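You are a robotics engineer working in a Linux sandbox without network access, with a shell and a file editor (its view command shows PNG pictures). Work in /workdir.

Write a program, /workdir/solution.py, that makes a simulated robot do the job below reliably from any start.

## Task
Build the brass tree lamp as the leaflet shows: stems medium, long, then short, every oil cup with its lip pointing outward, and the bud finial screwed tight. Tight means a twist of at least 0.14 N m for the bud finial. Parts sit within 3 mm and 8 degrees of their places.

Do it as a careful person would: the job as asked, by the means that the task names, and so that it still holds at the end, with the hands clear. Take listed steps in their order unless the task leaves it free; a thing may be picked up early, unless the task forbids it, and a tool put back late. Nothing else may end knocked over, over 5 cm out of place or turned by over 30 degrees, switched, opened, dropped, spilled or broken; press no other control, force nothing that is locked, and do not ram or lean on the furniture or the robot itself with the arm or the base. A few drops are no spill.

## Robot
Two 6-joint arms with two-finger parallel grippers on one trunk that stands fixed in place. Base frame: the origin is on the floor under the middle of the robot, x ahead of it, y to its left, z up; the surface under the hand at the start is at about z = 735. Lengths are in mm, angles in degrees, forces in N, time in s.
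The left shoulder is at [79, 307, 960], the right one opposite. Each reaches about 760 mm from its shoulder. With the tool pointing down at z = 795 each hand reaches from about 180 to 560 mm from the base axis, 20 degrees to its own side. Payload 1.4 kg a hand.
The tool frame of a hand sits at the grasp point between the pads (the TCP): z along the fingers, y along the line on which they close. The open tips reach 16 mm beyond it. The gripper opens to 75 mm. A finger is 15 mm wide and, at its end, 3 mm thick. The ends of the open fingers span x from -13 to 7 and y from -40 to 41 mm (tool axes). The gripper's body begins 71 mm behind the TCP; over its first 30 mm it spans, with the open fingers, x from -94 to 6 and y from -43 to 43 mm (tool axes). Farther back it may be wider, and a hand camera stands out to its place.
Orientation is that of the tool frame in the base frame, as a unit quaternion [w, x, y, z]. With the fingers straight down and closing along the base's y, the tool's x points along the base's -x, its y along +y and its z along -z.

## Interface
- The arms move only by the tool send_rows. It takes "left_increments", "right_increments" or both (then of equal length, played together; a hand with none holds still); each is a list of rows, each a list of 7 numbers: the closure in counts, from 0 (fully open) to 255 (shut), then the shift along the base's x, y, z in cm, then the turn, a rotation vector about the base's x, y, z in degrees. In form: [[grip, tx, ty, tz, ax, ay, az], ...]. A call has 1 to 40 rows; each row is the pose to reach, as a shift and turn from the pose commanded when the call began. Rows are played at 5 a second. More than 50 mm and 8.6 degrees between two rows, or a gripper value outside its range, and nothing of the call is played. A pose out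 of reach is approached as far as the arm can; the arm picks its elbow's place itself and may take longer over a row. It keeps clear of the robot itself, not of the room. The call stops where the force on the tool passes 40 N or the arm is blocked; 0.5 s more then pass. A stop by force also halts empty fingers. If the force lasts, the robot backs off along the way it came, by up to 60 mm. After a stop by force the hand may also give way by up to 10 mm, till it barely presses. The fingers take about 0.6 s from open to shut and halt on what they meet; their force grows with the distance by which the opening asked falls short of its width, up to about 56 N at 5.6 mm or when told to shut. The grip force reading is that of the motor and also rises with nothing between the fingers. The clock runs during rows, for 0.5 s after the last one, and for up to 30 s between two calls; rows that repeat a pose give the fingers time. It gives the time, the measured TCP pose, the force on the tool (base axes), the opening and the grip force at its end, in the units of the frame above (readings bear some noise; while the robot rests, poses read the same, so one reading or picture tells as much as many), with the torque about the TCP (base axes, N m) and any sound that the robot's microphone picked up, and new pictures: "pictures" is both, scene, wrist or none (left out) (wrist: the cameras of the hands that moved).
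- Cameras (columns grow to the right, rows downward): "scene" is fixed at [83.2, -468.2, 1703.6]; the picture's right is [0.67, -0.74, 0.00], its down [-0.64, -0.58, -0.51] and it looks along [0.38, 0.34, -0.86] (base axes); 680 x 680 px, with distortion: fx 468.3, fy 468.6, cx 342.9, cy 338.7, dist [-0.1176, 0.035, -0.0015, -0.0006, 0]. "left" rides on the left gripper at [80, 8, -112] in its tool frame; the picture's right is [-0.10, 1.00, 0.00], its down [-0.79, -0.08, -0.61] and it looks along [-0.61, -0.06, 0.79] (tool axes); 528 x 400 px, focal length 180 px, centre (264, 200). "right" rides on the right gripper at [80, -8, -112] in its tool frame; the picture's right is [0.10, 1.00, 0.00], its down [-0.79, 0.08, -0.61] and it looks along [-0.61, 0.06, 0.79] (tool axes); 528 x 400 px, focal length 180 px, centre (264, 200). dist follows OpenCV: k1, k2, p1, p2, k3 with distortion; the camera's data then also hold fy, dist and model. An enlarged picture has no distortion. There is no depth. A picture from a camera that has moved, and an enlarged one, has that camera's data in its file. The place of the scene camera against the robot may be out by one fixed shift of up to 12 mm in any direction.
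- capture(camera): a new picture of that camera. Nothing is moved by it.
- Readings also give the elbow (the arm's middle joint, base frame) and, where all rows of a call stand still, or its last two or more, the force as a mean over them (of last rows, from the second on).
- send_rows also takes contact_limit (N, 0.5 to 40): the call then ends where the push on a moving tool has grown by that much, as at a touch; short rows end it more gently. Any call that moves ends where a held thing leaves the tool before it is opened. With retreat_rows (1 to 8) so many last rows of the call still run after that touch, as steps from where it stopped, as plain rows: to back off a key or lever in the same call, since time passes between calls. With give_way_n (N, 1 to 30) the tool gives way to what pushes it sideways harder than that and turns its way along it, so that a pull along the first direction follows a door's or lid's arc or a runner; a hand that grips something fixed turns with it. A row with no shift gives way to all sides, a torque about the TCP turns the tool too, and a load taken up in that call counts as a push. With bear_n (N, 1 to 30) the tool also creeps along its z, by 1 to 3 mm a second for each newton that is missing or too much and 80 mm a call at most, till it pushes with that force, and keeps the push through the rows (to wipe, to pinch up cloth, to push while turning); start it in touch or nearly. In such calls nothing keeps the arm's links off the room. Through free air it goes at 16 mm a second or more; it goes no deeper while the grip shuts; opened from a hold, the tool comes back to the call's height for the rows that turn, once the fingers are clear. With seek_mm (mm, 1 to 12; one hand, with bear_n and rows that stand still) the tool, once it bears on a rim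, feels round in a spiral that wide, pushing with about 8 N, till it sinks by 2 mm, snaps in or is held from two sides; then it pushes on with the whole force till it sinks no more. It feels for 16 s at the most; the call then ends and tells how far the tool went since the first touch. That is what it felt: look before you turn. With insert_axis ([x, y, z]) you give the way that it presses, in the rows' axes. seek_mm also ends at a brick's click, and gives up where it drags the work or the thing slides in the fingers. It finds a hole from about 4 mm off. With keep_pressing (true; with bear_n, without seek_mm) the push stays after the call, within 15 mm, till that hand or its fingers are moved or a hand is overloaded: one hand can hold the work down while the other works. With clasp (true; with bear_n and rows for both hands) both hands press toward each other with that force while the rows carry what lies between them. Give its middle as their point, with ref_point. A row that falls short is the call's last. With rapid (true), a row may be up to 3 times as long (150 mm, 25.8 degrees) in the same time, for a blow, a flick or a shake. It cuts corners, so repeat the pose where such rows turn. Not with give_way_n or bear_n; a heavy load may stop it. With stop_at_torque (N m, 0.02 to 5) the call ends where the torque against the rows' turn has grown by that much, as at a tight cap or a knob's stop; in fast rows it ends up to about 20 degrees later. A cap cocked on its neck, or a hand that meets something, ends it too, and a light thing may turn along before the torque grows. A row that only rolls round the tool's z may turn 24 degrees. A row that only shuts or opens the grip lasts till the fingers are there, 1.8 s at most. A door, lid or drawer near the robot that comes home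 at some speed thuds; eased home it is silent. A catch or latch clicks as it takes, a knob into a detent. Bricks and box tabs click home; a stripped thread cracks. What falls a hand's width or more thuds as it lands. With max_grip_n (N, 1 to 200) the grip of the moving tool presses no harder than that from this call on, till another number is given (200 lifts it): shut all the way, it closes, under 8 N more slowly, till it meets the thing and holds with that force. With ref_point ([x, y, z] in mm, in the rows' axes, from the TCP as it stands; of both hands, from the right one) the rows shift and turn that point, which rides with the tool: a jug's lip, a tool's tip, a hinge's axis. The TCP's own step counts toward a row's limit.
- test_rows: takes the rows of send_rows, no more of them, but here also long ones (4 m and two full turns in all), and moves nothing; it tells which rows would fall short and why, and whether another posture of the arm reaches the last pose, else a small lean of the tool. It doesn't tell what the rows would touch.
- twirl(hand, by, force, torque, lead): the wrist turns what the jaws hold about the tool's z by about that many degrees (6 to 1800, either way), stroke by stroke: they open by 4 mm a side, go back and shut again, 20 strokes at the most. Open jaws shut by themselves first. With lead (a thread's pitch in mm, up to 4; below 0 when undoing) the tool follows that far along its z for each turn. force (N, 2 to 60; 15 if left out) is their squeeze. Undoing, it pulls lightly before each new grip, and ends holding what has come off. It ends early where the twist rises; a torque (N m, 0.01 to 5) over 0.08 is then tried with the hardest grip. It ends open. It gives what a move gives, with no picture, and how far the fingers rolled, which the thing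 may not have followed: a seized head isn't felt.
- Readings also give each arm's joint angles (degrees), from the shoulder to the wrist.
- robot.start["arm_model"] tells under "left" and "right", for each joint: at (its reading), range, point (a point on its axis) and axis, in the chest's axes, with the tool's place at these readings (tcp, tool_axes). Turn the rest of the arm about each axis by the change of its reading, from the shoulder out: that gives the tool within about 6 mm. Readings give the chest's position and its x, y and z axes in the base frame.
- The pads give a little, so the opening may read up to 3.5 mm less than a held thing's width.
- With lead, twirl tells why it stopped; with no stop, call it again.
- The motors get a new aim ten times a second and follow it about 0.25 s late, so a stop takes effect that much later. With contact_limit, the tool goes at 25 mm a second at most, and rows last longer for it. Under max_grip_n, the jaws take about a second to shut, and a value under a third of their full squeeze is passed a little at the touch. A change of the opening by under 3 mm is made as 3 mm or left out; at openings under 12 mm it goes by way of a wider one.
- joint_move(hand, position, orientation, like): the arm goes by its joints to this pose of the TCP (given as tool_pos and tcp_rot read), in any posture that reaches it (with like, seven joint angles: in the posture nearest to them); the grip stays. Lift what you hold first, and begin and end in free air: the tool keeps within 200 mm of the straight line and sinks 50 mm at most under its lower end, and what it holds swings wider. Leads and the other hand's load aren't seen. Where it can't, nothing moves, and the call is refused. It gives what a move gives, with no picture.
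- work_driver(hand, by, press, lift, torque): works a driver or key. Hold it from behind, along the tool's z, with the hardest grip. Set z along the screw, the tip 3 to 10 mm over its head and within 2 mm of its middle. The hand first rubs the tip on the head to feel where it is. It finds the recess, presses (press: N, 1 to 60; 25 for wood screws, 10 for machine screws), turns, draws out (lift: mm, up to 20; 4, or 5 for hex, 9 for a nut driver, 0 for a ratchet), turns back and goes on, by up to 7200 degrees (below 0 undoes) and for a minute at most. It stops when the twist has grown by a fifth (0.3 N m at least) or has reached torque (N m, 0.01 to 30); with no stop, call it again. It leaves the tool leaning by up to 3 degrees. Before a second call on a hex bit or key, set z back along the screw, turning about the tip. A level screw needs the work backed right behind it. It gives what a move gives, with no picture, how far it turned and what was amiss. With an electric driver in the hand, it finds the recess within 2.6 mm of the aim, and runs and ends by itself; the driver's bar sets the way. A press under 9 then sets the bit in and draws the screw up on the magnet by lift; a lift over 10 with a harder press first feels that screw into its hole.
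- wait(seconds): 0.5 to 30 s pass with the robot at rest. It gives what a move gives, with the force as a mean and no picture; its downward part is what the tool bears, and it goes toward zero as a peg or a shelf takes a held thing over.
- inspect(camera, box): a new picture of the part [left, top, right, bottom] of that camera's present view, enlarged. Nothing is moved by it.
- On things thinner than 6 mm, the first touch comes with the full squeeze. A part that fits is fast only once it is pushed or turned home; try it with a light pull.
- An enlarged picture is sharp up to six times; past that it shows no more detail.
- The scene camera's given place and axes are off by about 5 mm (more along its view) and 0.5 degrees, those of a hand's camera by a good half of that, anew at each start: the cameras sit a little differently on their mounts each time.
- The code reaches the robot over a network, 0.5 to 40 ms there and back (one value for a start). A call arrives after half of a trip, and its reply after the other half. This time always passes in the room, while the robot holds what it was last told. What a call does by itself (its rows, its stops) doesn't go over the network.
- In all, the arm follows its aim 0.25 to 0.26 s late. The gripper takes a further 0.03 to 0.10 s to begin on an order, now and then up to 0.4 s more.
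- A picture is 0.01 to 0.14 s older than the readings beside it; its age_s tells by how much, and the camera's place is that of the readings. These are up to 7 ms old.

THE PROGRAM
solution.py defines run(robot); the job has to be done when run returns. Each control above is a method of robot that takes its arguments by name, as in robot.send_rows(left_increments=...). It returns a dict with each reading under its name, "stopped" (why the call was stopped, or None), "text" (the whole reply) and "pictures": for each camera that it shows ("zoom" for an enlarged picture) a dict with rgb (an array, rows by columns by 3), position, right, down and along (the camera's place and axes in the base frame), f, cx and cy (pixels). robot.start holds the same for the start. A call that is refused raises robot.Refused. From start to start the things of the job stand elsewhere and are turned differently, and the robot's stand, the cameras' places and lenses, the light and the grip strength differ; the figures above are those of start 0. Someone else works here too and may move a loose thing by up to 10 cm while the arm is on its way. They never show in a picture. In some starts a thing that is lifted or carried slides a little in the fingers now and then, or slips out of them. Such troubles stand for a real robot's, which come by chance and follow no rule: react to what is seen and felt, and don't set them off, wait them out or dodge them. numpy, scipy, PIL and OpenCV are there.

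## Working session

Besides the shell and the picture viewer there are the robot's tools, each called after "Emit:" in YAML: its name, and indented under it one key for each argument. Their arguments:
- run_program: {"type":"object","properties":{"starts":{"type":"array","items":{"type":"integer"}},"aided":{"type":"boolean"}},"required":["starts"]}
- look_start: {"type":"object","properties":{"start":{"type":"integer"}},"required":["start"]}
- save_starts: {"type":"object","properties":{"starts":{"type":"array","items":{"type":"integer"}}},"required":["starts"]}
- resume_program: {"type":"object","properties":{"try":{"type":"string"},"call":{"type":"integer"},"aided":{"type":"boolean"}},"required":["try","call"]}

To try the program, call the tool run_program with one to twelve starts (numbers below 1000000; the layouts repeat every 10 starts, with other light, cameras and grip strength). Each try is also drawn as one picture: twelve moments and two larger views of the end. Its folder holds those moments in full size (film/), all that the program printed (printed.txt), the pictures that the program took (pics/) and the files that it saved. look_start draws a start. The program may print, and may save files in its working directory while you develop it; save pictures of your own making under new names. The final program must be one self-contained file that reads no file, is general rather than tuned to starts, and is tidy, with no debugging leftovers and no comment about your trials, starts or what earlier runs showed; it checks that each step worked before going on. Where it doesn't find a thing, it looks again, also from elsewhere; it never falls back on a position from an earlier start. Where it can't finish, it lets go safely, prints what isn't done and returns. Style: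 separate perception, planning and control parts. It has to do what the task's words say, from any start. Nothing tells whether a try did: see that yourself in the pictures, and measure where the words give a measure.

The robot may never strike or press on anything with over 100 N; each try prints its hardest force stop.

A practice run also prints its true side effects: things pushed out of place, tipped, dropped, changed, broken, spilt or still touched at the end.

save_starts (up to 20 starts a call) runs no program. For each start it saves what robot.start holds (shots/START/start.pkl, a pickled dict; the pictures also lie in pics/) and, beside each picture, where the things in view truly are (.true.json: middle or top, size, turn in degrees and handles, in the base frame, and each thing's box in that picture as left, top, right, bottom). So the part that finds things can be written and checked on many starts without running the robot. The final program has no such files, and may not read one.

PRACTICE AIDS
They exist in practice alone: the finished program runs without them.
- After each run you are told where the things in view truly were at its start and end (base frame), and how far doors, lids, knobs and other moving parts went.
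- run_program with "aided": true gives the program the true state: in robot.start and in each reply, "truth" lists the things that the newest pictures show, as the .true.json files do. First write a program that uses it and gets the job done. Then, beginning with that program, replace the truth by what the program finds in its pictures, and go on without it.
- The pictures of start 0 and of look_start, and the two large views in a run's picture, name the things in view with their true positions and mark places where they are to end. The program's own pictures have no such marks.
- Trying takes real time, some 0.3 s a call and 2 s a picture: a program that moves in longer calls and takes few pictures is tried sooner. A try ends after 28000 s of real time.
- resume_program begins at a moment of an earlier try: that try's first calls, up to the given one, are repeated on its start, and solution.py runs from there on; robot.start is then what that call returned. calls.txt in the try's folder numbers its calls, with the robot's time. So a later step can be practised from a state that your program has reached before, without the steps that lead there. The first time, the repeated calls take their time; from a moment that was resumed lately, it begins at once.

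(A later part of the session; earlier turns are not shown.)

```bash
cd /workdir; cat dev/src/g_build.py dev/src/y_debug.py dev/x2.py dev/build.py
```

```text
class Handling:
    """Takes loose parts and sets them down."""

    def __init__(self, shop):
        self.shop, self.scene = shop, shop.scene

    def look_at(self, arm, part, radius):
        """Measures a loose part from where the arm is."""
        picture = self.shop.picture(arm, np.vstack([part.points + way for way in ring(radius, 0, 4)]))
        seen = measured(picture, part, radius, resting_spread(part.pose), self.shop.brass(part), any_turn=radius > 8)
        log('look', part.kind.name, '%.2f' % seen.match, twist_between(part.pose, seen.pose))  #dbg
        if seen.match < 0.55:
            self.shop.lose(part)
            raise Setback(f"the {part.kind.name} is not where it was")
        part.pose = seen.pose

    def look_in_hand(self, arm):
        """Measures how the held part sits in the fingers."""
        load = arm.load
        picture = self.shop.picture(arm, np.vstack([load.points, load.points - 8 * UP]))
        load.pose = picture.eye.pose @ invert(arm.model.mount) @ arm.in_hand
        seen = measured(picture, load, 10, IN_HAND_SPREAD, self.shop.brass())
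        in_hand = arm.model.mount @ invert(picture.eye.pose) @ seen.pose
        log('in hand', load.kind.name, '%.2f' % seen.match, twist_between(arm.in_hand, in_hand), 'width %.1f' % arm.opening)  #dbg
        if seen.match > 0.45:
            arm.in_hand = in_hand

    def above_ground(self, tool, opening):
        """The tool pose, lifted a little if its fingertips would graze the table or a board."""
        tips = np.vstack([apply(tool @ finger, np.vstack(FINGER_SECTIONS[:2])) for finger in finger_poses(opening)])
        return shift(0, 0, np.clip(max(self.scene.support(tip) + 2 - tip[2] for tip in tips), 0, 4)) @ tool

    def take(self, move):
        """Takes a loose part and lifts it."""
        arm, part, shop = move.arm, move.part, self.shop
        kind, height = part.kind, hover_height(part.pose)
        shop.last_seen = part.middle
        arm.set_opening(move.opening)
        shop.travel(arm, arm.model.joints_for(raised(part.pose @ move.grasp, height)))
        shop.learn_posture(arm)
        self.look_at(arm, part, 15)
        obstacles = self.scene.obstacles(part)
        if best_placing(arm.model, obstacles, part.pose[None], invert(move.grasp), move.opening, [height]) is None:
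            raise Setback(f"the {kind.name} needs another grasp")
        above = shift(0, 0, kind.radius + 8 if not kind.reach else 35)
        arm.slide(above @ part.pose @ move.grasp)
        self.look_at(arm, part, 5)
        tool = self.above_ground(part.pose @ move.grasp, move.opening)
        arm.slide(above @ tool)
        if arm.slide(tool, speed=40, contact_limit=14) and norm(arm.tool[:3, 3] - tool[:3, 3]) > 5:
            raise Setback(f"the fingers met something on the way to the {kind.name}")
        in_hand = invert(arm.tool) @ part.pose
        arm.shut(CARRY_SQUEEZE)
        log('gripped', kind.name, 'width %.1f of %.1f' % (arm.opening, move.width), twist_between(tool, arm.tool))  #dbg
        if abs(arm.opening - move.width) > 5:
            shop.lose(part)
            arm.open(move.opening)
            raise Setback(f"the fingers did not close on the {kind.name}")
        self.scene.loose.remove(part)
        off_centre = apply(in_hand @ move.grasp, GRIP_POINT[None])[0, 1]
        arm.held, arm.in_hand, arm.taken_from = kind, shift(0, -off_centre, 0) @ in_hand, part.pose
        arm.slide(raised(arm.tool, height))
        self.look_in_hand(arm)

    def set_down(self, arm, poses):
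        """Stands or lays the held part at the handiest of the poses."""
        kind, opening = arm.held, min(arm.opening + 16, MAX_OPENING)
        pose = best_placing(arm.model, self.scene.obstacles(), poses, arm.in_hand, opening)
        if pose is None:
            raise Setback(f"no way to set the {kind.name} down")
        self.shop.travel(arm, arm.model.joints_for(raised(pose @ invert(arm.in_hand), HOVER_Z)))
        self.shop.learn_posture(arm)
        self.shop.last_seen = pose[:3, 3]
        for height, options in ((45, {}), (12, {"contact_limit": 14})):
            if arm.slide(shift(0, 0, height) @ pose @ invert(arm.in_hand), **options):
                raise Setback(f"something is in the way of the {kind.name}")
        self.look_in_hand(arm)
        pose = nearest_equal(kind, pose, arm.load.pose)
        arm.slide(shift(0, 0, 10) @ pose @ invert(arm.in_hand), speed=40)
        arm.slide(shift(0, 0, -1) @ pose @ invert(arm.in_hand), speed=25, contact_limit=10)
        show_now(self.shop, arm, 'down')  #dbg
        part = Body.of(kind, pose)
        arm.open(opening)
        self.scene.loose.append(part)
        arm.slide(raised(arm.tool, HOVER_Z))
        self.look_at(arm, part, 12)
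        return part

    def put_down(self, arm):
        """Gets rid of the held part at any free spot, upright if that can be."""
        kind, obstacles = arm.held, self.scene.obstacles()
        spots = list(itertools.islice(free_spots(self.scene, obstacles, kind, [arm], 25), 4))
        for attitude in (np.eye(4), turn("y", 180.0 * kind.reversible), arm.taken_from):
            poses = np.array([resting_at(kind, turn("z", yaw) @ attitude, spot) for spot in spots for yaw in AROUND])
            if spots and best_placing(arm.model, obstacles, poses, arm.in_hand, arm.opening + 16) is not None:
                return self.set_down(arm, poses)
        return self.set_down(arm, arm.taken_from[None])

    def fetch(self, parts, goal_costs, early=False):
        """Brings the handiest of the parts into the builder's hand, by way of stops; if early, to a stop only."""
        name = parts[0].kind.name
        for _ in range(4):
            moves = [plan_move(self.scene, part, goal_costs, self.shop.builder, self.shop.helper, early) for part in parts]
            move = min(filter(None, moves), key=lambda move: move.cost, default=None)
            if move is None:
                for part in parts:
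                    self.shop.lose(part)
                raise Setback(f"no way to take the {name}")
            log('MOVE', describe(move, move.part))  #dbg
            self.take(move)
            if move.stop is None:
                return
            parts = [self.set_down(move.arm, move.part.kind.equals(move.stop))]
            if early:
                return
        raise Setback(f"the {name} does not come to stand")


class Fitting:
    """Puts the part that the builder holds in its place on the lamp."""

    def __init__(self, shop, handling):
        self.shop, self.scene, self.handling = shop, shop.scene, handling
        self.builder, self.helper = shop.builder, shop.helper
        self.side_view = False

    def watch(self, target):
        """Brings the helper's camera to look across the builder's line of sight."""
        self.side_view = self.shop.view(self.helper, target, -90, 50, 260, beside_other=True)

    def sight(self, base, place, part=None):
        """Measures a part, or else the held one, and the base that it goes on, as the builder's camera sees them."""
        builder, shop = self.builder, self.shop
        points = np.vstack([(part or builder.load).points, ring(30, -35, 8) + (base.pose @ place)[:3, 3]])
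        pictures = [shop.picture(builder, points)]
        tool = pictures[0].eye.pose @ invert(builder.model.mount)
        seen = Body.of(base.kind, base.pose, (0.4, 0.4, 3, 3, 3, 2) if base.kind is FOOT else (1.5, 1.5, 4, 3, 3, 2))
        if part is None:
            load = Body.of(builder.held, tool @ builder.in_hand, IN_HAND_SPREAD)
        else:
            load = Body.of(part.kind, part.pose, (2, 2, 5, 3, 3, 2))
        clutter = shop.brass(base, part)
        seen.pose = shift(image_shift(pictures[0], seen, 8, clutter + [load])) @ seen.pose
        fit(pictures, [load, seen], (12, 8, 5), clutter)
        if self.side_view:
            pictures.append(shop.picture(self.helper, points, (0.3, 0.3, 0.3, 5, 5, 5)))
            both = Body([apply(body.pose, piece) for body in (load, seen) for piece in body.pieces], np.eye(4))
            pictures[1].eye.pose = shift(-image_shift(pictures[1], both, 14, clutter)) @ pictures[1].eye.pose
        fit(pictures, [load, seen], (8, 6, 4, 3, 3), clutter)
        if part is None:
            log('sight %.2f %.2f' % (load.match, seen.match), twist_between(builder.in_hand, invert(tool) @ load.pose))  #dbg
            builder.in_hand = invert(tool) @ load.pose
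        return load, seen

    def line_up(self, base, place):
        """Brings the held part to a place, which is given in the frame of the base; gives the base as it was seen."""
        builder, kind = self.builder, self.builder.held
        self.shop.travel(builder, builder.model.joints_for(shift(0, 0, 18) @ base.pose @ place @ invert(builder.in_hand)))
        self.shop.last_seen = builder.load.middle
        self.handling.look_in_hand(builder)
        self.watch((base.pose @ place)[:3, 3])
        for tolerance in (0, 1.0, 1.3, 1.6, 2.0, 2.5):
            load, seen = self.sight(base, place)
            if min(load.match, seen.match) < 0.35:
                raise Setback(f"the {kind.name} and its place are not to be seen")
            goal = seen.pose @ place
            if not kind.folds:
                goal = shift(goal[:3, 3] - load.pose[:3, 3]) @ aligned(load.pose, goal[:3, 2])
            error = twist_between(load.pose, goal)
            log('line up', error, 'base', twist_between(base.pose, seen.pose))  #dbg
            builder.correct(goal @ invert(load.pose))
            if norm(error[3:5]) < tolerance and norm(error[:3]) < 1.5 * tolerance:
                return seen
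        raise Setback(f"the {kind.name} does not line up")

    def over_rod(self, kind):
        """The heights through which the hand lowers a part down the rod."""
        top = self.scene.foot.pose[2, 3] + ROD_HEIGHT + kind.grip_height
        return [top + 30, top - 20, top - 70]

    def bring_over_rod(self):
        """Lines the held part up a little above the rod's end; gives the foot as it was seen."""
        builder, scene, kind = self.builder, self.scene, self.builder.held
        seat = best_placing(builder.model, scene.obstacles(), kind.equals(scene.seat(kind)), builder.in_hand,
                            builder.opening + 16, self.over_rod(kind))
        if seat is None:
            raise Setback(f"the {kind.name} does not sit well in the fingers")
        if seat[2, 2] < 0:
            seat, builder.in_hand = seat @ kind.flip, builder.in_hand @ kind.flip
        place = invert(scene.foot.pose) @ seat
        place[2, 3] = ROD_HEIGHT + HOVER_GAP
        return self.line_up(scene.foot, place)

    def withdraw(self):
        """Backs the open hand off what it has let go."""
        arm, obstacles = self.builder, self.scene.obstacles()
        ways = [-60 * arm.tool[:3, 2], 60 * UP - 30 * arm.tool[:3, 2], 45 * UP]
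        paths = [straight_path(arm.model, arm.tool, shift(way) @ arm.tool) for way in ways]
        rooms = [obstacles.clearance(arm.shells(path)).clip(0, 6).mean() if arm.model.leeway(path).min() > 0 else -1
                 for path in paths]
        arm.slide(shift(ways[np.argmax(rooms)]) @ arm.tool)

    def thread(self):
        """Slides the held stem or crown down the rod."""
        builder, scene, kind = self.builder, self.scene, self.builder.held
        foot = self.bring_over_rod()
        depth = ROD_HEIGHT + HOVER_GAP - (invert(scene.foot.pose) @ scene.seat(kind))[2, 3]
        start = builder.model.tool(builder.aim)
        if builder.slide(shift(-foot.pose[:3, 2] * (HOVER_GAP + 15)) @ start, speed=20, contact_limit=9):
            builder.slide(start)
            raise Setback(f"the {kind.name} does not go on the rod")
        show_now(self.shop, builder, 'entered')  #dbg
        builder.slide(shift(-foot.pose[:3, 2] * (depth - 8)) @ start, speed=50)
        builder.slide(shift(-foot.pose[:3, 2] * depth) @ start, speed=20, contact_limit=9)
        show_now(self.shop, builder, 'seated')  #dbg
        part = Body.of(kind, nearest_equal(kind, scene.seat(kind), builder.load.pose))
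        builder.open(builder.opening + 16)
        scene.fitted.append(part)
        self.withdraw()
        seen, foot = self.sight(scene.foot, invert(scene.foot.pose) @ part.pose, part)
        log('CHECK', kind.name, '%.2f %.2f' % (seen.match, foot.match), twist_between(invert(scene.foot.pose) @ part.pose, invert(foot.pose) @ seen.pose))  #dbg

    def seat_cup(self, crown, socket):
        """Lowers the held cup into the socket."""
        builder, scene = self.builder, self.scene
        place, opening = invert(crown.pose) @ socket, builder.opening + 16
        if best_placing(builder.model, scene.obstacles(), socket[None], builder.in_hand, opening, [hover_height(socket)]) is None:
            raise Setback("the cup does not sit well in the fingers")
        depth = SOCKET_RIM - SOCKET_FLOOR + HOVER_GAP
        seen = self.line_up(crown, shift(0, 0, depth) @ place)
        scene.move_crown(crown, seen.pose[:3, :3])
        builder.correct(shift(-seen.pose[:3, 2] * depth), speed=20, contact_limit=7)
        show_now(self.shop, builder, 'seated')  #dbg
        cup = Body.of(CUP, crown.pose @ place)
        builder.open(opening)
        scene.fitted.append(cup)
        self.withdraw()
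        load, seen = self.sight(crown, place, cup)
        log('CHECK cup %.2f %.2f' % (load.match, seen.match), twist_between(place, invert(seen.pose) @ load.pose), 'crown', twist_between(crown.pose, seen.pose))  #dbg


class Assembly:
    """Goes through the leaflet's steps, and picks up the thread after each setback."""

    def __init__(self, robot):
        self.shop = Workshop(robot)
        self.scene, self.builder = self.shop.scene, self.shop.builder
        self.handling = Handling(self.shop)
        self.fitting = Fitting(self.shop, self.handling)
        self.tight = False

    def loose(self, kind):
        parts = [part for part in self.scene.loose if part.kind is kind]
        if not parts:
            raise Setback(f"no {kind.name} is to be found")
        return parts

    def rod_costs(self, kind):
        scene = self.scene
        return fitting_costs(self.builder.model, scene.obstacles(), kind, scene.seat(kind), self.fitting.over_rod(kind))

    def clear_behind(self):
        """Brings forward the parts to which the growing lamp would bar the way."""
        for part in list(self.scene.loose):
            if part.kind in STACK[2:] and self.shop.arm_for(part.middle) is self.builder:
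                now, later = (picking_costs(self.builder.model, scene.obstacles(part), part)[0].min()
                              for scene in (self.scene, self.scene.finished()))
                log('behind', part.kind.name, now, later)  #dbg
                if later > now + 2:
                    self.handling.fetch([part], self.rod_costs(part.kind), early=True)

    def stack(self, kind):
        if kind is LOWER_CROWN:
            self.clear_behind()
        self.handling.fetch(self.loose(kind), self.rod_costs(kind))
        if kind is FINIAL:
            self.screw_on()
        else:
            self.fitting.thread()

    def hang_cup(self, crown):
        """Fills the farthest free socket; a cup that sits badly in one is set right first."""
        scene, cups = self.scene, self.loose(CUP)
        free = [socket for socket, cup in zip(sockets_of(crown), scene.cups_on(crown)) if cup is None]
        socket = max(free, key=lambda socket: norm(socket[:3, 3] - self.builder.model.shoulder[:3, 3]))
        for stray, near in itertools.product(cups, free):
            if norm(stray.middle - near[:3, 3]) < 40:
                socket, cups = near, [stray]
        costs = fitting_costs(self.builder.model, scene.obstacles(cups[0]), CUP, socket, [hover_height(socket)])
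        self.handling.fetch(cups, costs)
        self.fitting.seat_cup(crown, socket)

    def next_step(self):
        """The first step that is not done, as (description, action), or None."""
        for kind in STACK:
            part = self.scene.on_rod(kind)
            if part is None:
                return f"fitting the {kind.name}", functools.partial(self.stack, kind)
            if None in self.scene.cups_on(part):
                return f"filling the {kind.name} with cups", functools.partial(self.hang_cup, part)
        return None

    def recover(self):
        """Brings both hands, empty, into free air."""
        for arm in (self.builder, self.shop.helper):
            if grip_z(arm.tool) < HOVER_Z - 5:
                arm.slide(raised(arm.tool, HOVER_Z))
            if arm.held:
                self.handling.put_down(arm)

    def build(self):
        self.shop.get_bearings()
        self.shop.survey()
        self.go_on()

    def go_on(self):
        setbacks = 0
        while step := self.next_step():
            checkpoint(self, step[0])  #dbg
            try:
                self.recover()
                self.shop.search()
                step[1]()
            except Setback as setback:
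                print(f"Setback in {step[0]}: {setback}")
                log('SETBACK', setback)  #dbg
                setbacks += 1
                if setbacks > 6:
                    raise
import pickle, time, os, sys
np.set_printoptions(precision=2, suppress=True, linewidth=170)
NAMES={'medium lamp stem':MEDIUM,'long lamp stem':LONG,'short lamp stem':SHORT,'four-armed crown':LOWER_CROWN,'three-armed crown':UPPER_CROWN,'brass oil cup':CUP,'bud finial':FINIAL,'lamp foot':FOOT}
class D:
    calls=0; t=0; n=0; shots=[]; truth={}; on=False
def log(*a):
    if D.on: print('[%d %.0fs c%.0f]'%(D.calls,D.t,time.process_time()),*a,file=open('log.txt','a'),flush=True)
class Spy:
    def __init__(s,robot): s.r=robot; s.start=robot.start; s.Refused=robot.Refused; D.on=True; s.note(robot.start)
    def note(s,r):
        D.t=r.get('time',D.t)
        if r.get('truth'): D.truth=r['truth']
    def __getattr__(s,name):
        def call(**kw):
            r=getattr(s.r,name)(**kw); D.calls+=1; s.note(r)
            if r.get('stopped'): log('STOPPED',r['stopped'])
            if name not in('capture','inspect'): pickle.dump((D.calls,name,kw,{k:v for k,v in r.items() if k not in('pictures',)}),open('calls.pkl','ab'))
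            extra=[l for l in r['text'].split('\n') if not l.startswith(('time:','left','right','chest'))]
            if extra and name=='send_rows' and any(extra): log('TEXT',' / '.join(extra)[:300])
            return r
        return call
def overlay(p,bodies,clutter=()):
    im=p.rgb.copy()
    for b in bodies:
        pts,uv,n=p.outline(b,p.mask([*clutter,*[o for o in bodies if o is not b and o.colour=='brass']]))
        if not len(pts): continue
        off,w=p.edge_offsets(b.colour,uv,n,3)
        for (u,v),o,ww in zip(uv,off,w): cv2.circle(im,(int(round(u)),int(round(v))),1 if p.focal>250 else 0,(255,0,255) if abs(o)<1.5 and ww>.3 else (255,0,0),-1)
    return im
def show(tag,p,bodies,clutter=()):
    if not D.on: return
    im=overlay(p,bodies,clutter); cv2.putText(im,'%d %s'%(D.calls,tag),(4,16),0,.5,(255,255,0),1)
    os.makedirs('dbg',exist_ok=True); D.n+=1; cv2.imwrite('dbg/%03d_%d_%s.jpg'%(D.n,D.calls,tag.split()[0]),im[...,::-1],[1,85])
_fit=fit
def fit(pictures,bodies,reaches,clutter=()):
    e0=[p.eye.pose for p in pictures]; _fit(pictures,bodies,reaches,clutter)
    who=sys._getframe(1).f_code.co_name
    if who=='track': who=sys._getframe(3).f_code.co_name
    if who not in('explain_blob','<genexpr>') and reaches[-1]<=3:
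        for p,e in zip(pictures,e0): show(who+' '+' '.join('%.2f'%b.match for b in bodies),p,bodies,clutter)
        if who in('learn_posture','find_mount','find_foot','measure_board'): log('  fit',who,np.array([b.match for b in bodies]),*[twist_between(e,p.eye.pose) for p,e in zip(pictures,e0) if max(p.eye.spread)>0])
_find=find_parts
def find_parts(pictures,wanted,known,*a):
    F=_find(pictures,wanted,known,*a)
    for p in pictures: show('find',p,F,known)
    for b in F: log('  found',b.kind.name,b.middle,'tilt %.0f yaw %.0f match %.2f'%(tilt_of(b.pose),bearing(b.pose[:3,0]),b.match))
    return F
def describe(m,part):
    u=invert(m.grasp)[:3,2]; T=part.pose@m.grasp
    return '%s(%.0f,%.0f t%.0f) %s c%.0f a=%.0f%s wp=%.0f az=%.0f -> %s'%(part.kind.name,*part.middle[:2],tilt_of(part.pose),m.arm.side[0],m.cost,np.degrees(np.arctan2(-u[0],-u[2])),' END' if abs(u[1])>.9 else '',angle_between(T[:3,2],-UP),bearing(T[:3,1])-90,'goal' if m.stop is None else '(%.0f,%.0f t%.0f)'%(*m.stop[:2,3],tilt_of(m.stop)))
def show_now(shop,arm,tag):
    log(tag,'F',arm.reading('contact_force'),'M',arm.reading('moment'),'lag',twist_between(arm.commanded,arm.read_pose))
    show(tag,shop.picture(arm,ring(60,0,8)+arm.tool[:3,3]),shop.scene.lamp+shop.loads)

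_play=Arm.play
def play(self,rows,**o):
    c=self.commanded; r=_play(self,rows,**o); want=self.model.read_pose(np.asarray(rows)[-1])
    if D.on: print('[%d %.0fs]'%(D.calls,D.t),self.side[0],len(rows),'lag',twist_between(want,self.read_pose),'F',self.reading('contact_force'),'M',self.reading('moment'),'w %.1f'%self.opening,'q',self.joints.round(),o or '',r or '',file=open('moves.txt','a'))
    return r
Arm.play=play
KINDS={k.name:k for k in KIT+[FOOT]}
class Pk(pickle.Pickler):
    def persistent_id(s,o):
        if isinstance(o,Kind): return 'K'+o.name
        if isinstance(o,Spy): return 'R'
        if isinstance(o,type) and o.__name__ in globals() and globals()[o.__name__] is o and o.__module__==Body.__module__: return 'C'+o.__name__
    def reducer_override(s,o):
        if type(o).__module__==Body.__module__ and hasattr(o,'__dict__') and not isinstance(o,type) and not callable(o):
            return (object.__new__,(type(o),),{k:v for k,v in o.__dict__.items() if k!='reply'})
        return NotImplemented
def checkpoint(A,tag):
    log('==== CKPT',tag); os.makedirs('ck',exist_ok=True)
    try:
        with open('ck/%d.pkl'%D.calls,'wb') as f: Pk(f).dump(A)
    except Exception as e: log('ckpt failed',repr(e))
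def restore(robot,path):
    class U(pickle.Unpickler):
        def persistent_load(s,i): return KINDS[i[1:]] if i[0]=='K' else robot if i=='R' else globals()[i[1:]]
    A=U(open(path,'rb')).load(); D.calls=int(os.path.basename(path)[:-4])
    r=robot.start if 'right_tool_pos' in robot.start else robot.wait(seconds=.5)
    for arm in (A.shop.builder,A.shop.helper): arm.reply=r
    return A
def screw_on(self):
    self.fitting.bring_over_rod(); checkpoint(self,'finial over rod'); raise SystemExit
Assembly.screw_on=screw_on
def run(robot):
    A=Assembly(Spy(robot))
    try: A.build()
    except SystemExit: pass
    except Exception:
        import traceback; log(traceback.format_exc()); print(traceback.format_exc()[-300:])
import glob,sys,os,re
final='--final' in sys.argv
out=''
for f in sorted(glob.glob('/workdir/dev/src/*.py')):
    if final and 'debug' in f: continue
    for l in open(f):
        if final and l.rstrip().endswith('#dbg'): continue
        out+=l
out=out.rstrip()+'\n'
open('/workdir/dev/sol.py','w').write(out)
extra=[a for a in sys.argv[1:] if a.endswith('.py')]
for e in extra: out+='\n'+open(e).read()
open('/workdir/solution.py','w').write(out)
```

```bash
cd /workdir; cat dev/mock.py; cat dev/ld.py dev/m.py dev/w1.py dev/w2.py dev/b2.py
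```

```text
"""Local stand-in for the robot: kinematics with errors + flat renderer. usage: mock.py layout [seed] [move] [slip]"""
import sys,os,runpy,pickle,json,time,traceback
os.environ['OMP_NUM_THREADS']='1'
sys.path.insert(0,'/workdir/dev')
import io,contextlib
with contextlib.redirect_stdout(io.StringIO()):
    from p1 import *
class Refused(Exception): pass
class Mock:
    Refused=Refused
    def __init__(s,layout,seed,flags):
        s.rng=rng=np.random.default_rng(seed); s.flags=flags; st=pickle.load(open(f'/workdir/shots/{layout}/start.pkl','rb')); s.sc=scene_of(layout,rng); s.t=0; s.A={}
        while sum(b.kind is CUP for b in s.sc.loose)<7:
            p=s.sc.parts_board.pose[:3,3]+[rng.uniform(-80,80),rng.uniform(0,140),0]
            if min(norm(b.middle[:2]-p[:2])-b.kind.radius for b in s.sc.loose)>40: s.sc.loose.append(Body.of(CUP,shift(p)@turn('z',rng.uniform(0,360))))
        s.parts=s.sc.loose
        for side in('left','right'):
            a=A(side); a.cmd=pread(side,st); a.mount=invert(a.cmd)@cam_pose(st['pictures'][side]); a.model.mount=nudge(a.mount,rng.normal(size=6)*[.2,.2,.2,2.3,1.5,1.8])
            a.model._use(rng.normal(size=18)*([.4]*3+[7]*3+[1.7]*6+[0]*6)); a.q=a.model.read_joints(a.cmd); a.open=75.; a.held=None; s.A[side]=a
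        s.start={**s.read(),'arm_model':st['arm_model'],'chest position':st['chest position'],'pictures':{k:s.shot(k) for k in s.A},'truth':[]}
    def read(s,stopped=None):
        r={'time':s.t,'stopped':stopped,'text':''}
        for k,a in s.A.items():
            P=a.model.read_pose(a.q); r[k+'_tool_pos']=list(P[:3,3]+s.rng.normal(size=3)*.1); r[k+'_tcp_rot']=list(np.roll(Rotation.from_matrix(P[:3,:3]).as_quat(),1))
            r[k+'_gripper_width']=a.open; r[k+'_contact_force']=list(s.rng.normal(size=3)); r[k+'_moment']=list(s.rng.normal(size=3)*.03); r[k+'_finger_force']=0.
        return r
    def shot(s,side,b=(0,0,528,400)):
        a=s.A[side]; k=528/(b[2]-b[0]); f=179.8*k; c=(np.array([264,200])-b[:2])*k; C=a.model.camera(a.q); im=np.empty((800,1056,3),np.uint8); im[:]=(120,150,190); L=[]
        def add(P,col,bias=0):
            l=apply(invert(C),P)
            if l[:,2].max()<12: return
            if l[:,2].min()<12:
                i,j=np.nonzero((l[:,2]>12)[:,None]&(l[:,2]<=12)[None]); t=((12-l[i,2])/(l[j,2]-l[i,2]))[:,None]; l=np.vstack([l[l[:,2]>12],l[i]*(1-t)+l[j]*t])
            L.append((norm(l.mean(0))+bias,cv2.convexHull((((c+f*l[:,:2]/l[:,2:])*2-.5)*16).round().astype(np.int32)),col))
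        for bd in s.sc.boards: add(apply(bd.pose,bd.pieces[0]),(70,110,75),1e4)
        for bd in [s.sc.foot]+s.parts:
            for p in bd.pieces: add(apply(bd.pose,p),(200,160,50))
        for o in s.A.values():
            T=o.model.tool(o.q)
            for F in finger_poses(o.open):
                for p in FINGER_PIECES: add(apply(T@F,p),(45,45,45),-100*(o is a))
            for p in HAND_PIECES: add(apply(T,p),(45,45,45))
        for _,h,col in sorted(L,key=lambda x:-x[0]): cv2.fillConvexPoly(im,h,col,shift=4)
        R=a.model.read_pose(a.q)@a.mount
        return dict(rgb=cv2.GaussianBlur(cv2.resize(im,(528,400),interpolation=cv2.INTER_AREA),(0,0),.6),f=f,cx=c[0],cy=c[1],position=list(R[:3,3]),right=list(R[:3,0]),down=list(R[:3,1]),along=list(R[:3,2]))
    def capture(s,camera): return {'text':'','pictures':{camera:s.shot(camera)}}
    def inspect(s,camera,box):
        assert 0<=box[0]<box[2]<=528 and 0<=box[1]<box[3]<=400,box
        return {'text':'','pictures':{'zoom':s.shot(camera,np.array(box))}}
    def wait(s,seconds): s.t+=seconds; return s.read()
    def settle(s,b):
        P=b.pose
        if b.kind.reversible and P[2,2]<-.7: P=P@shift(b.kind.middle)@turn('y',180)@shift(-b.kind.middle)
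        foot=s.sc.foot.pose[:3,3]; up=aligned(P,UP)
        if norm(P[:2,3]-foot[:2])<4 and tilt_of(P)<10:
            z=786+sum(o.kind.height for o in s.parts if o is not b and norm(o.pose[:2,3]-foot[:2])<1)
            if b.kind is FINIAL: z=max(z,min(P[2,3],978))
            print('   MOCK on rod',b.kind.name,'off',P[:3,3]-[*foot[:2],z],'tilt %.1f yaw %.0f'%(tilt_of(P),bearing(P[:3,0]))); b.pose=make_pose(up[:3,:3],[*foot[:2],z]); return
        for o in s.parts:
            for S in sockets_of(o):
                if b.kind is CUP and norm(S[:2,3]-P[:2,3])<4: print('   MOCK in socket',twist_between(S,P)); b.pose=make_pose(up[:3,:3],S[:3,3]); return
        if tilt_of(P)<20: P=up
        dz=s.sc.support(b.middle)-apply(P,b.kind.corners)[:,2].min(); b.pose=shift(0,0,dz)@P; print('   MOCK set down',b.kind.name,b.middle,'fall %.1f'%-dz)
    def send_rows(s,pictures=None,**kw):
        (key,rows),=[(k,v) for k,v in kw.items() if k.endswith('increments')]; a=s.A[key.split('_')[0]]; assert 1<=len(rows)<=40; c0=prev=a.cmd; stopped=None
        for r in rows:
            assert 0<=r[0]<=255; P=nudge(c0,np.r_[r[4:],np.array(r[1:4])*10]); t=twist_between(prev,P); assert norm(t[:3])<=8.6 and norm(t[3:])<=50,t; prev=P
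            q=a.model.read_joints(P); assert a.model.leeway(q)>-1.5,q; a.q=q; T=a.model.tool(q); want=75*(1-r[0]/255); s.t+=.2
            if a.held:
                a.held.pose=T@a.inh
                if want>a.open: b=a.held; a.held=None; s.settle(b)
                elif 'slip' in s.flags and s.rng.random()<.02: a.inh=nudge(a.inh,s.rng.normal(size=6)*[0,4,0,2,0,2]); print('   MOCK slide')
                elif 'drop' in s.flags and s.rng.random()<.004: b=a.held; a.held=None; print('   MOCK DROP'); s.settle(b); stopped='the held thing left the tool'; a.open=0; break
            if not a.held:
                for b in s.parts if want<a.open else []:
                    l=apply(invert(T)@b.pose,b.kind.corners if b.kind is not CUP and not b.kind.reach else np.vstack(b.pieces[:2] if b.kind.reach else b.pieces[:-1])); m=(l[:,2]<16)&(l[:,0]<7)&(l[:,2]>-20)&(l[:,0]>-20)
                    g=apply(invert(T)@b.pose,np.array([[0,0,b.kind.grip_height],b.kind.middle]))
                    if norm((g-GRIP_POINT)*[1,.6,1]).min()<7 and want<np.ptp(l[m,1]):
                        print('   MOCK grip',b.kind.name,g[0]-GRIP_POINT); a.held=b; a.inh=shift(0,-(l[m,1].max()+l[m,1].min())/2,0)@invert(T)@b.pose; want=np.ptp(l[m,1])-.5; break
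                a.open=want
            sc=copy.copy(s.sc); sc.loose=[b for b in s.parts if b is not a.held and norm(apply(invert(T),b.middle[None])[0]-GRIP_POINT)>18]
            c=sc.obstacles().clearance(a.model.shells(q[None],a.open))[0]
            if c<0.3: print('   MOCK COLLISION %.1f'%c,a.side,T[:3,3])
            if 'move' in s.flags:
                for b in s.parts:
                    if 130<norm(b.middle-T[:3,3])<170 and b.middle[2]<780 and not hasattr(b,'mv'):
                        b.mv=1
                        for _ in range(20*(s.rng.random()<.3)):
                            p=b.middle+heading(s.rng.uniform(0,360))*s.rng.uniform(40,100)
                            if 330<p[0]<600 and abs(s.sc.edge_distance(p))>20 and p[1]<s.sc.parts_board.pose[1,3]+150 and min(norm(o.points[:,:2]-p[:2]).min() for o in s.parts+[s.sc.foot] if o is not b)>b.kind.radius+10: b.pose=shift(p-b.middle)@b.pose; print('   MOCK MOVED'); s.settle(b); break
        a.cmd=prev; s.t+=.5; a.q=a.q+s.rng.normal(size=6)*.06
        if a.held: a.held.pose=a.model.tool(a.q)@a.inh
        return s.read(stopped)
if __name__=='__main__':
    os.chdir('/workdir'); m=Mock(int(sys.argv[1]),int(sys.argv[2]) if len(sys.argv)>2 else 0,sys.argv[3:]); d='/tmp/mock'+sys.argv[1]; os.system(f'rm -rf {d}; mkdir -p {d}'); os.chdir(d)
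    runpy.run_path('/workdir/solution.py')['run'](m); print('mock time',m.t,'cpu',time.process_time())
import sys,io,contextlib,glob,os
sys.path.insert(0,'/workdir/dev')
src=open('/workdir/dev/sol.py').read(); exec(compile(src,'sol.py','exec'))
import json
def cam_pose(c): return make_pose(Rotation.from_matrix(np.array([c['right'],c['down'],c['along']]).T).as_matrix(),c['position'])
class FakeRobot:
    start={'right_tool_pos':0}
def state(run,n=None):
    f=sorted(glob.glob(run+'/ck/*.pkl'),key=lambda f:int(os.path.basename(f)[:-4]))[0] if n is None else f'{run}/ck/{n}.pkl'
    return restore(FakeRobot(),f)
def calls(run):
    out={}; f=open(run+'/calls.pkl','rb')
    try:
        while 1: c=pickle.load(f); out[c[0]]=c[1:]
    except EOFError: return out
def pic(A,f,side=None,opening=75.,spread=FIXED):
    c=json.load(open(f[:-4]+'.json')); P=cam_pose(c)
    arm=A.shop.builder if (side or ('left' if 'left' in f else 'right'))=='right' else A.shop.helper
    q=arm.model.read_joints(P@invert(arm.read_mount))
    p=Picture(cv2.imread(f)[...,::-1].copy(),c['f'],(c['cx']-.5,c['cy']-.5),Body([],arm.model.camera(q),spread),[i for i in hand_shells(arm.model.tool(q),opening) if i[1] is not CAMERA],A.scene.ledges); p.joints=q; p.arm=arm
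    return p
import sys,glob,cv2,numpy as np
# usage: m.py dir ncol pattern...   (numbers = dbg index, a-b ranges)
d=sys.argv[1]; n=int(sys.argv[2]); F=[]
for p in sys.argv[3:]:
    if p.replace('-','').isdigit():
        a,b=(p.split('-')*2)[:2]; F+=[f for i in range(int(a),int(b)+1) for f in glob.glob(f'{d}/dbg/{i:03d}_*')]
    else: F+=sorted(glob.glob(f'{d}/dbg/*{p}*')) if '/' not in p else sorted(glob.glob(p if p.startswith(('runs','/')) else f'{d}/{p}'))
ims=[cv2.imread(f) for f in F]; ims=[cv2.resize(i,(int(i.shape[1]*400/i.shape[0]),400),interpolation=cv2.INTER_AREA) for i in ims]
w=max(i.shape[1] for i in ims); ims=[np.pad(i,((0,0),(0,w-i.shape[1]),(0,0))) for i in ims]; ims+=[ims[0]*0]*(-len(ims)%n)
im=np.vstack([np.hstack(ims[i:i+n]) for i in range(0,len(ims),n)]); k=min(1,1600/im.shape[1]); cv2.imwrite('/workdir/view/a.png',cv2.resize(im,None,fx=k,fy=k,interpolation=cv2.INTER_AREA)); print([f.split('/')[-1] for f in F])
from ld import *
# collect cup close-ups with fitted poses by replaying look_at from logs is hard; refit from truth instead
sets=[]
def cupT(x,y,z,yaw): return shift(x,y,z)@turn('z',yaw)@shift(-5.8,0,0)
for run,cups,rng in (('runs/011_start0',[(390,212,747,175),(563,272,747,-30),(482,-1,735,-18),(391,344,747,2),(487,366,747,100),(561,360,747,110),(486,275,747,-110),(542,-200,835,45)],(175,420)),('runs/011_start7',[(563,259,747,180),(486,275,747,-110),(561,360,747,110),(487,366,747,100)],(185,300))):
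    A=state(run); F=sorted(glob.glob(run+'/pics/*_zoom.png')); G=shift(488,-330,747)@invert(A.scene.work_board.pose)
    for f in F:
        if not rng[0]<int(os.path.basename(f)[:3])<rng[1]: continue
        best=None
        for side in('left','right'):
            z=pic(A,f,side,opening=56)
            if not np.isfinite(z.joints).all() or z.arm.model.leeway(z.joints)<0: continue
            z.eye.pose=G@z.eye.pose
            for c in cups:
                b=Body.of(CUP,cupT(*c),(.3,.3,.5,8,8,3))
                if z.shows(b.points).mean()<.9 or z.pixels_per_mm(b.middle)<2.2: continue
                track(z,b,12)
                if b.match>.55 and(best is None or b.match>best[1].match): best=(z,b,f)
        if best: sets.append(best)
print(len(sets)); pickle.dump([(z.rgb,z.focal,z.centre,z.eye.pose,b.pose,f) for z,b,f in sets],open('/tmp/cups.pkl','wb'))
from ld import *
S=pickle.load(open('/tmp/cups.pkl','rb')); ims=[]; seen=[]
W=np.array(eval(sys.argv[1]),float)
for rgb,f,c,e,P,n in S:
    d=apply(invert(P),e[None,:3,3])[0]; d/=norm(d)
    if any(angle_between(d,o)<14 for o in seen): continue
    seen.append(d); p=Picture(rgb,f,c,Body([],e)); b=Body.of(CUP,P); u=p.project(b.middle)[0]; k=5.5/p.pixels_per_mm(b.middle)
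    M=np.c_[np.eye(2)*k,200-u*k]; im=cv2.warpAffine(rgb,M,(400,400),flags=cv2.INTER_CUBIC); q=Picture(im,f*k,c*k+M[:,2],p.eye)
    for pts,col in ((W,(255,0,0)),(ring(21.8,24,24),(255,0,255)),(ring(18.5,24,24),(0,255,255)),(CUP.pieces[-1],(0,255,0))):
        for x in q.project(apply(P,pts))[0]: cv2.circle(im,tuple(np.round(x).astype(int)),2,col,-1)
    ims.append(im)
ims=(ims+[ims[0]*0]*8)[:8]; cv2.imwrite('view/a.png',np.vstack([np.hstack(ims[:4]),np.hstack(ims[4:])])[...,::-1])
from ld import *
run=sys.argv[1]; A=state(run); F=sorted(glob.glob(run+'/pics/*.png')); C=calls(run)
T={}
for s in (int(run.split('start')[1])%10,int(run.split('start')[1])%10+10):
    for t in json.load(open(f'shots/{s}/pics/000_scene.true.json'))['things']: T[(t['name'],tuple(t.get('centre',[0])))]=t
def true_bodies(T):
    B=[]
    for t in T:
        k=NAMES.get(t['name'])
        if k is None or t['tilt']>1: continue
        R=turn('z',t['yaw']+(90 if k is UPPER_CROWN else 0)); off={CUP:5.8,UPPER_CROWN:14}.get(k,0)
        if k is LOWER_CROWN: R=turn('z',t['yaw']+45)
        c=np.array(t['centre'],float); z=747 if k is FOOT or c[2]-k.height/2>741 else 735
        B.append(Body.of(k,shift(c[0],c[1],z)@R@shift(-off,0,0),(0.01,0.01,3,.4,.4,.1)))
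    return B
fy=[t for t in T.values() if t['name']=='lamp foot'][0]['centre'][1]
W=board_body(WORK_BOARD,shift(488,fy-70,747)); Pb=board_body(PARTS_BOARD,shift(488,fy+490,747))
G=W.pose@invert(A.scene.work_board.pose); print('frame',twist_between(W.pose,A.scene.work_board.pose),'parts board',twist_between(Pb.pose,G@A.scene.parts_board.pose))
side=None
for f in F[3:]:
    n=int(os.path.basename(f)[:3])
    if 'left' in f or 'right' in f: side='left' if 'left' in f else 'right'; continue
    if n>75 or side is None or 'scene' in f: continue
    z=pic(A,f,side,spread=(1,1,1,8,8,8)); z.eye.pose=e0=G@z.eye.pose; B=true_bodies(T.values())
    B=[b for b in B if z.shows(b.points).mean()>.5]
    if not B: continue
    fit([z],B,(14,10,8,5,3,3)); out=[]
    for bd in (W,Pb):
        pts,uv,nn=z.outline(bd,z.mask(B))
        if len(pts)<30: continue
        o,c=z.edge_offsets('green',uv,nn,8); mm=z.on_plane(uv+o[:,None]*nn,747)-pts; l=apply(invert(bd.pose),pts)/np.r_[bd.pieces[0].max(0)[:2],1]
        for nm,s,ax in (('near',l[:,0]<-.999,0),('far',l[:,0]>.999,0),('R',l[:,1]<-.999,1),('L',l[:,1]>.999,1)):
            s=s&(c>.5)
            if s.sum()>12: out.append('%s %.1f'%(nm,np.median(mm[s,ax]*np.sign(l[s,ax]))))
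    print(os.path.basename(f),side,np.array([b.match for b in B]),'eye',twist_between(e0,z.eye.pose),'sd z %.1f'%np.sqrt(z.eye.covariance[5,5]),out)
```

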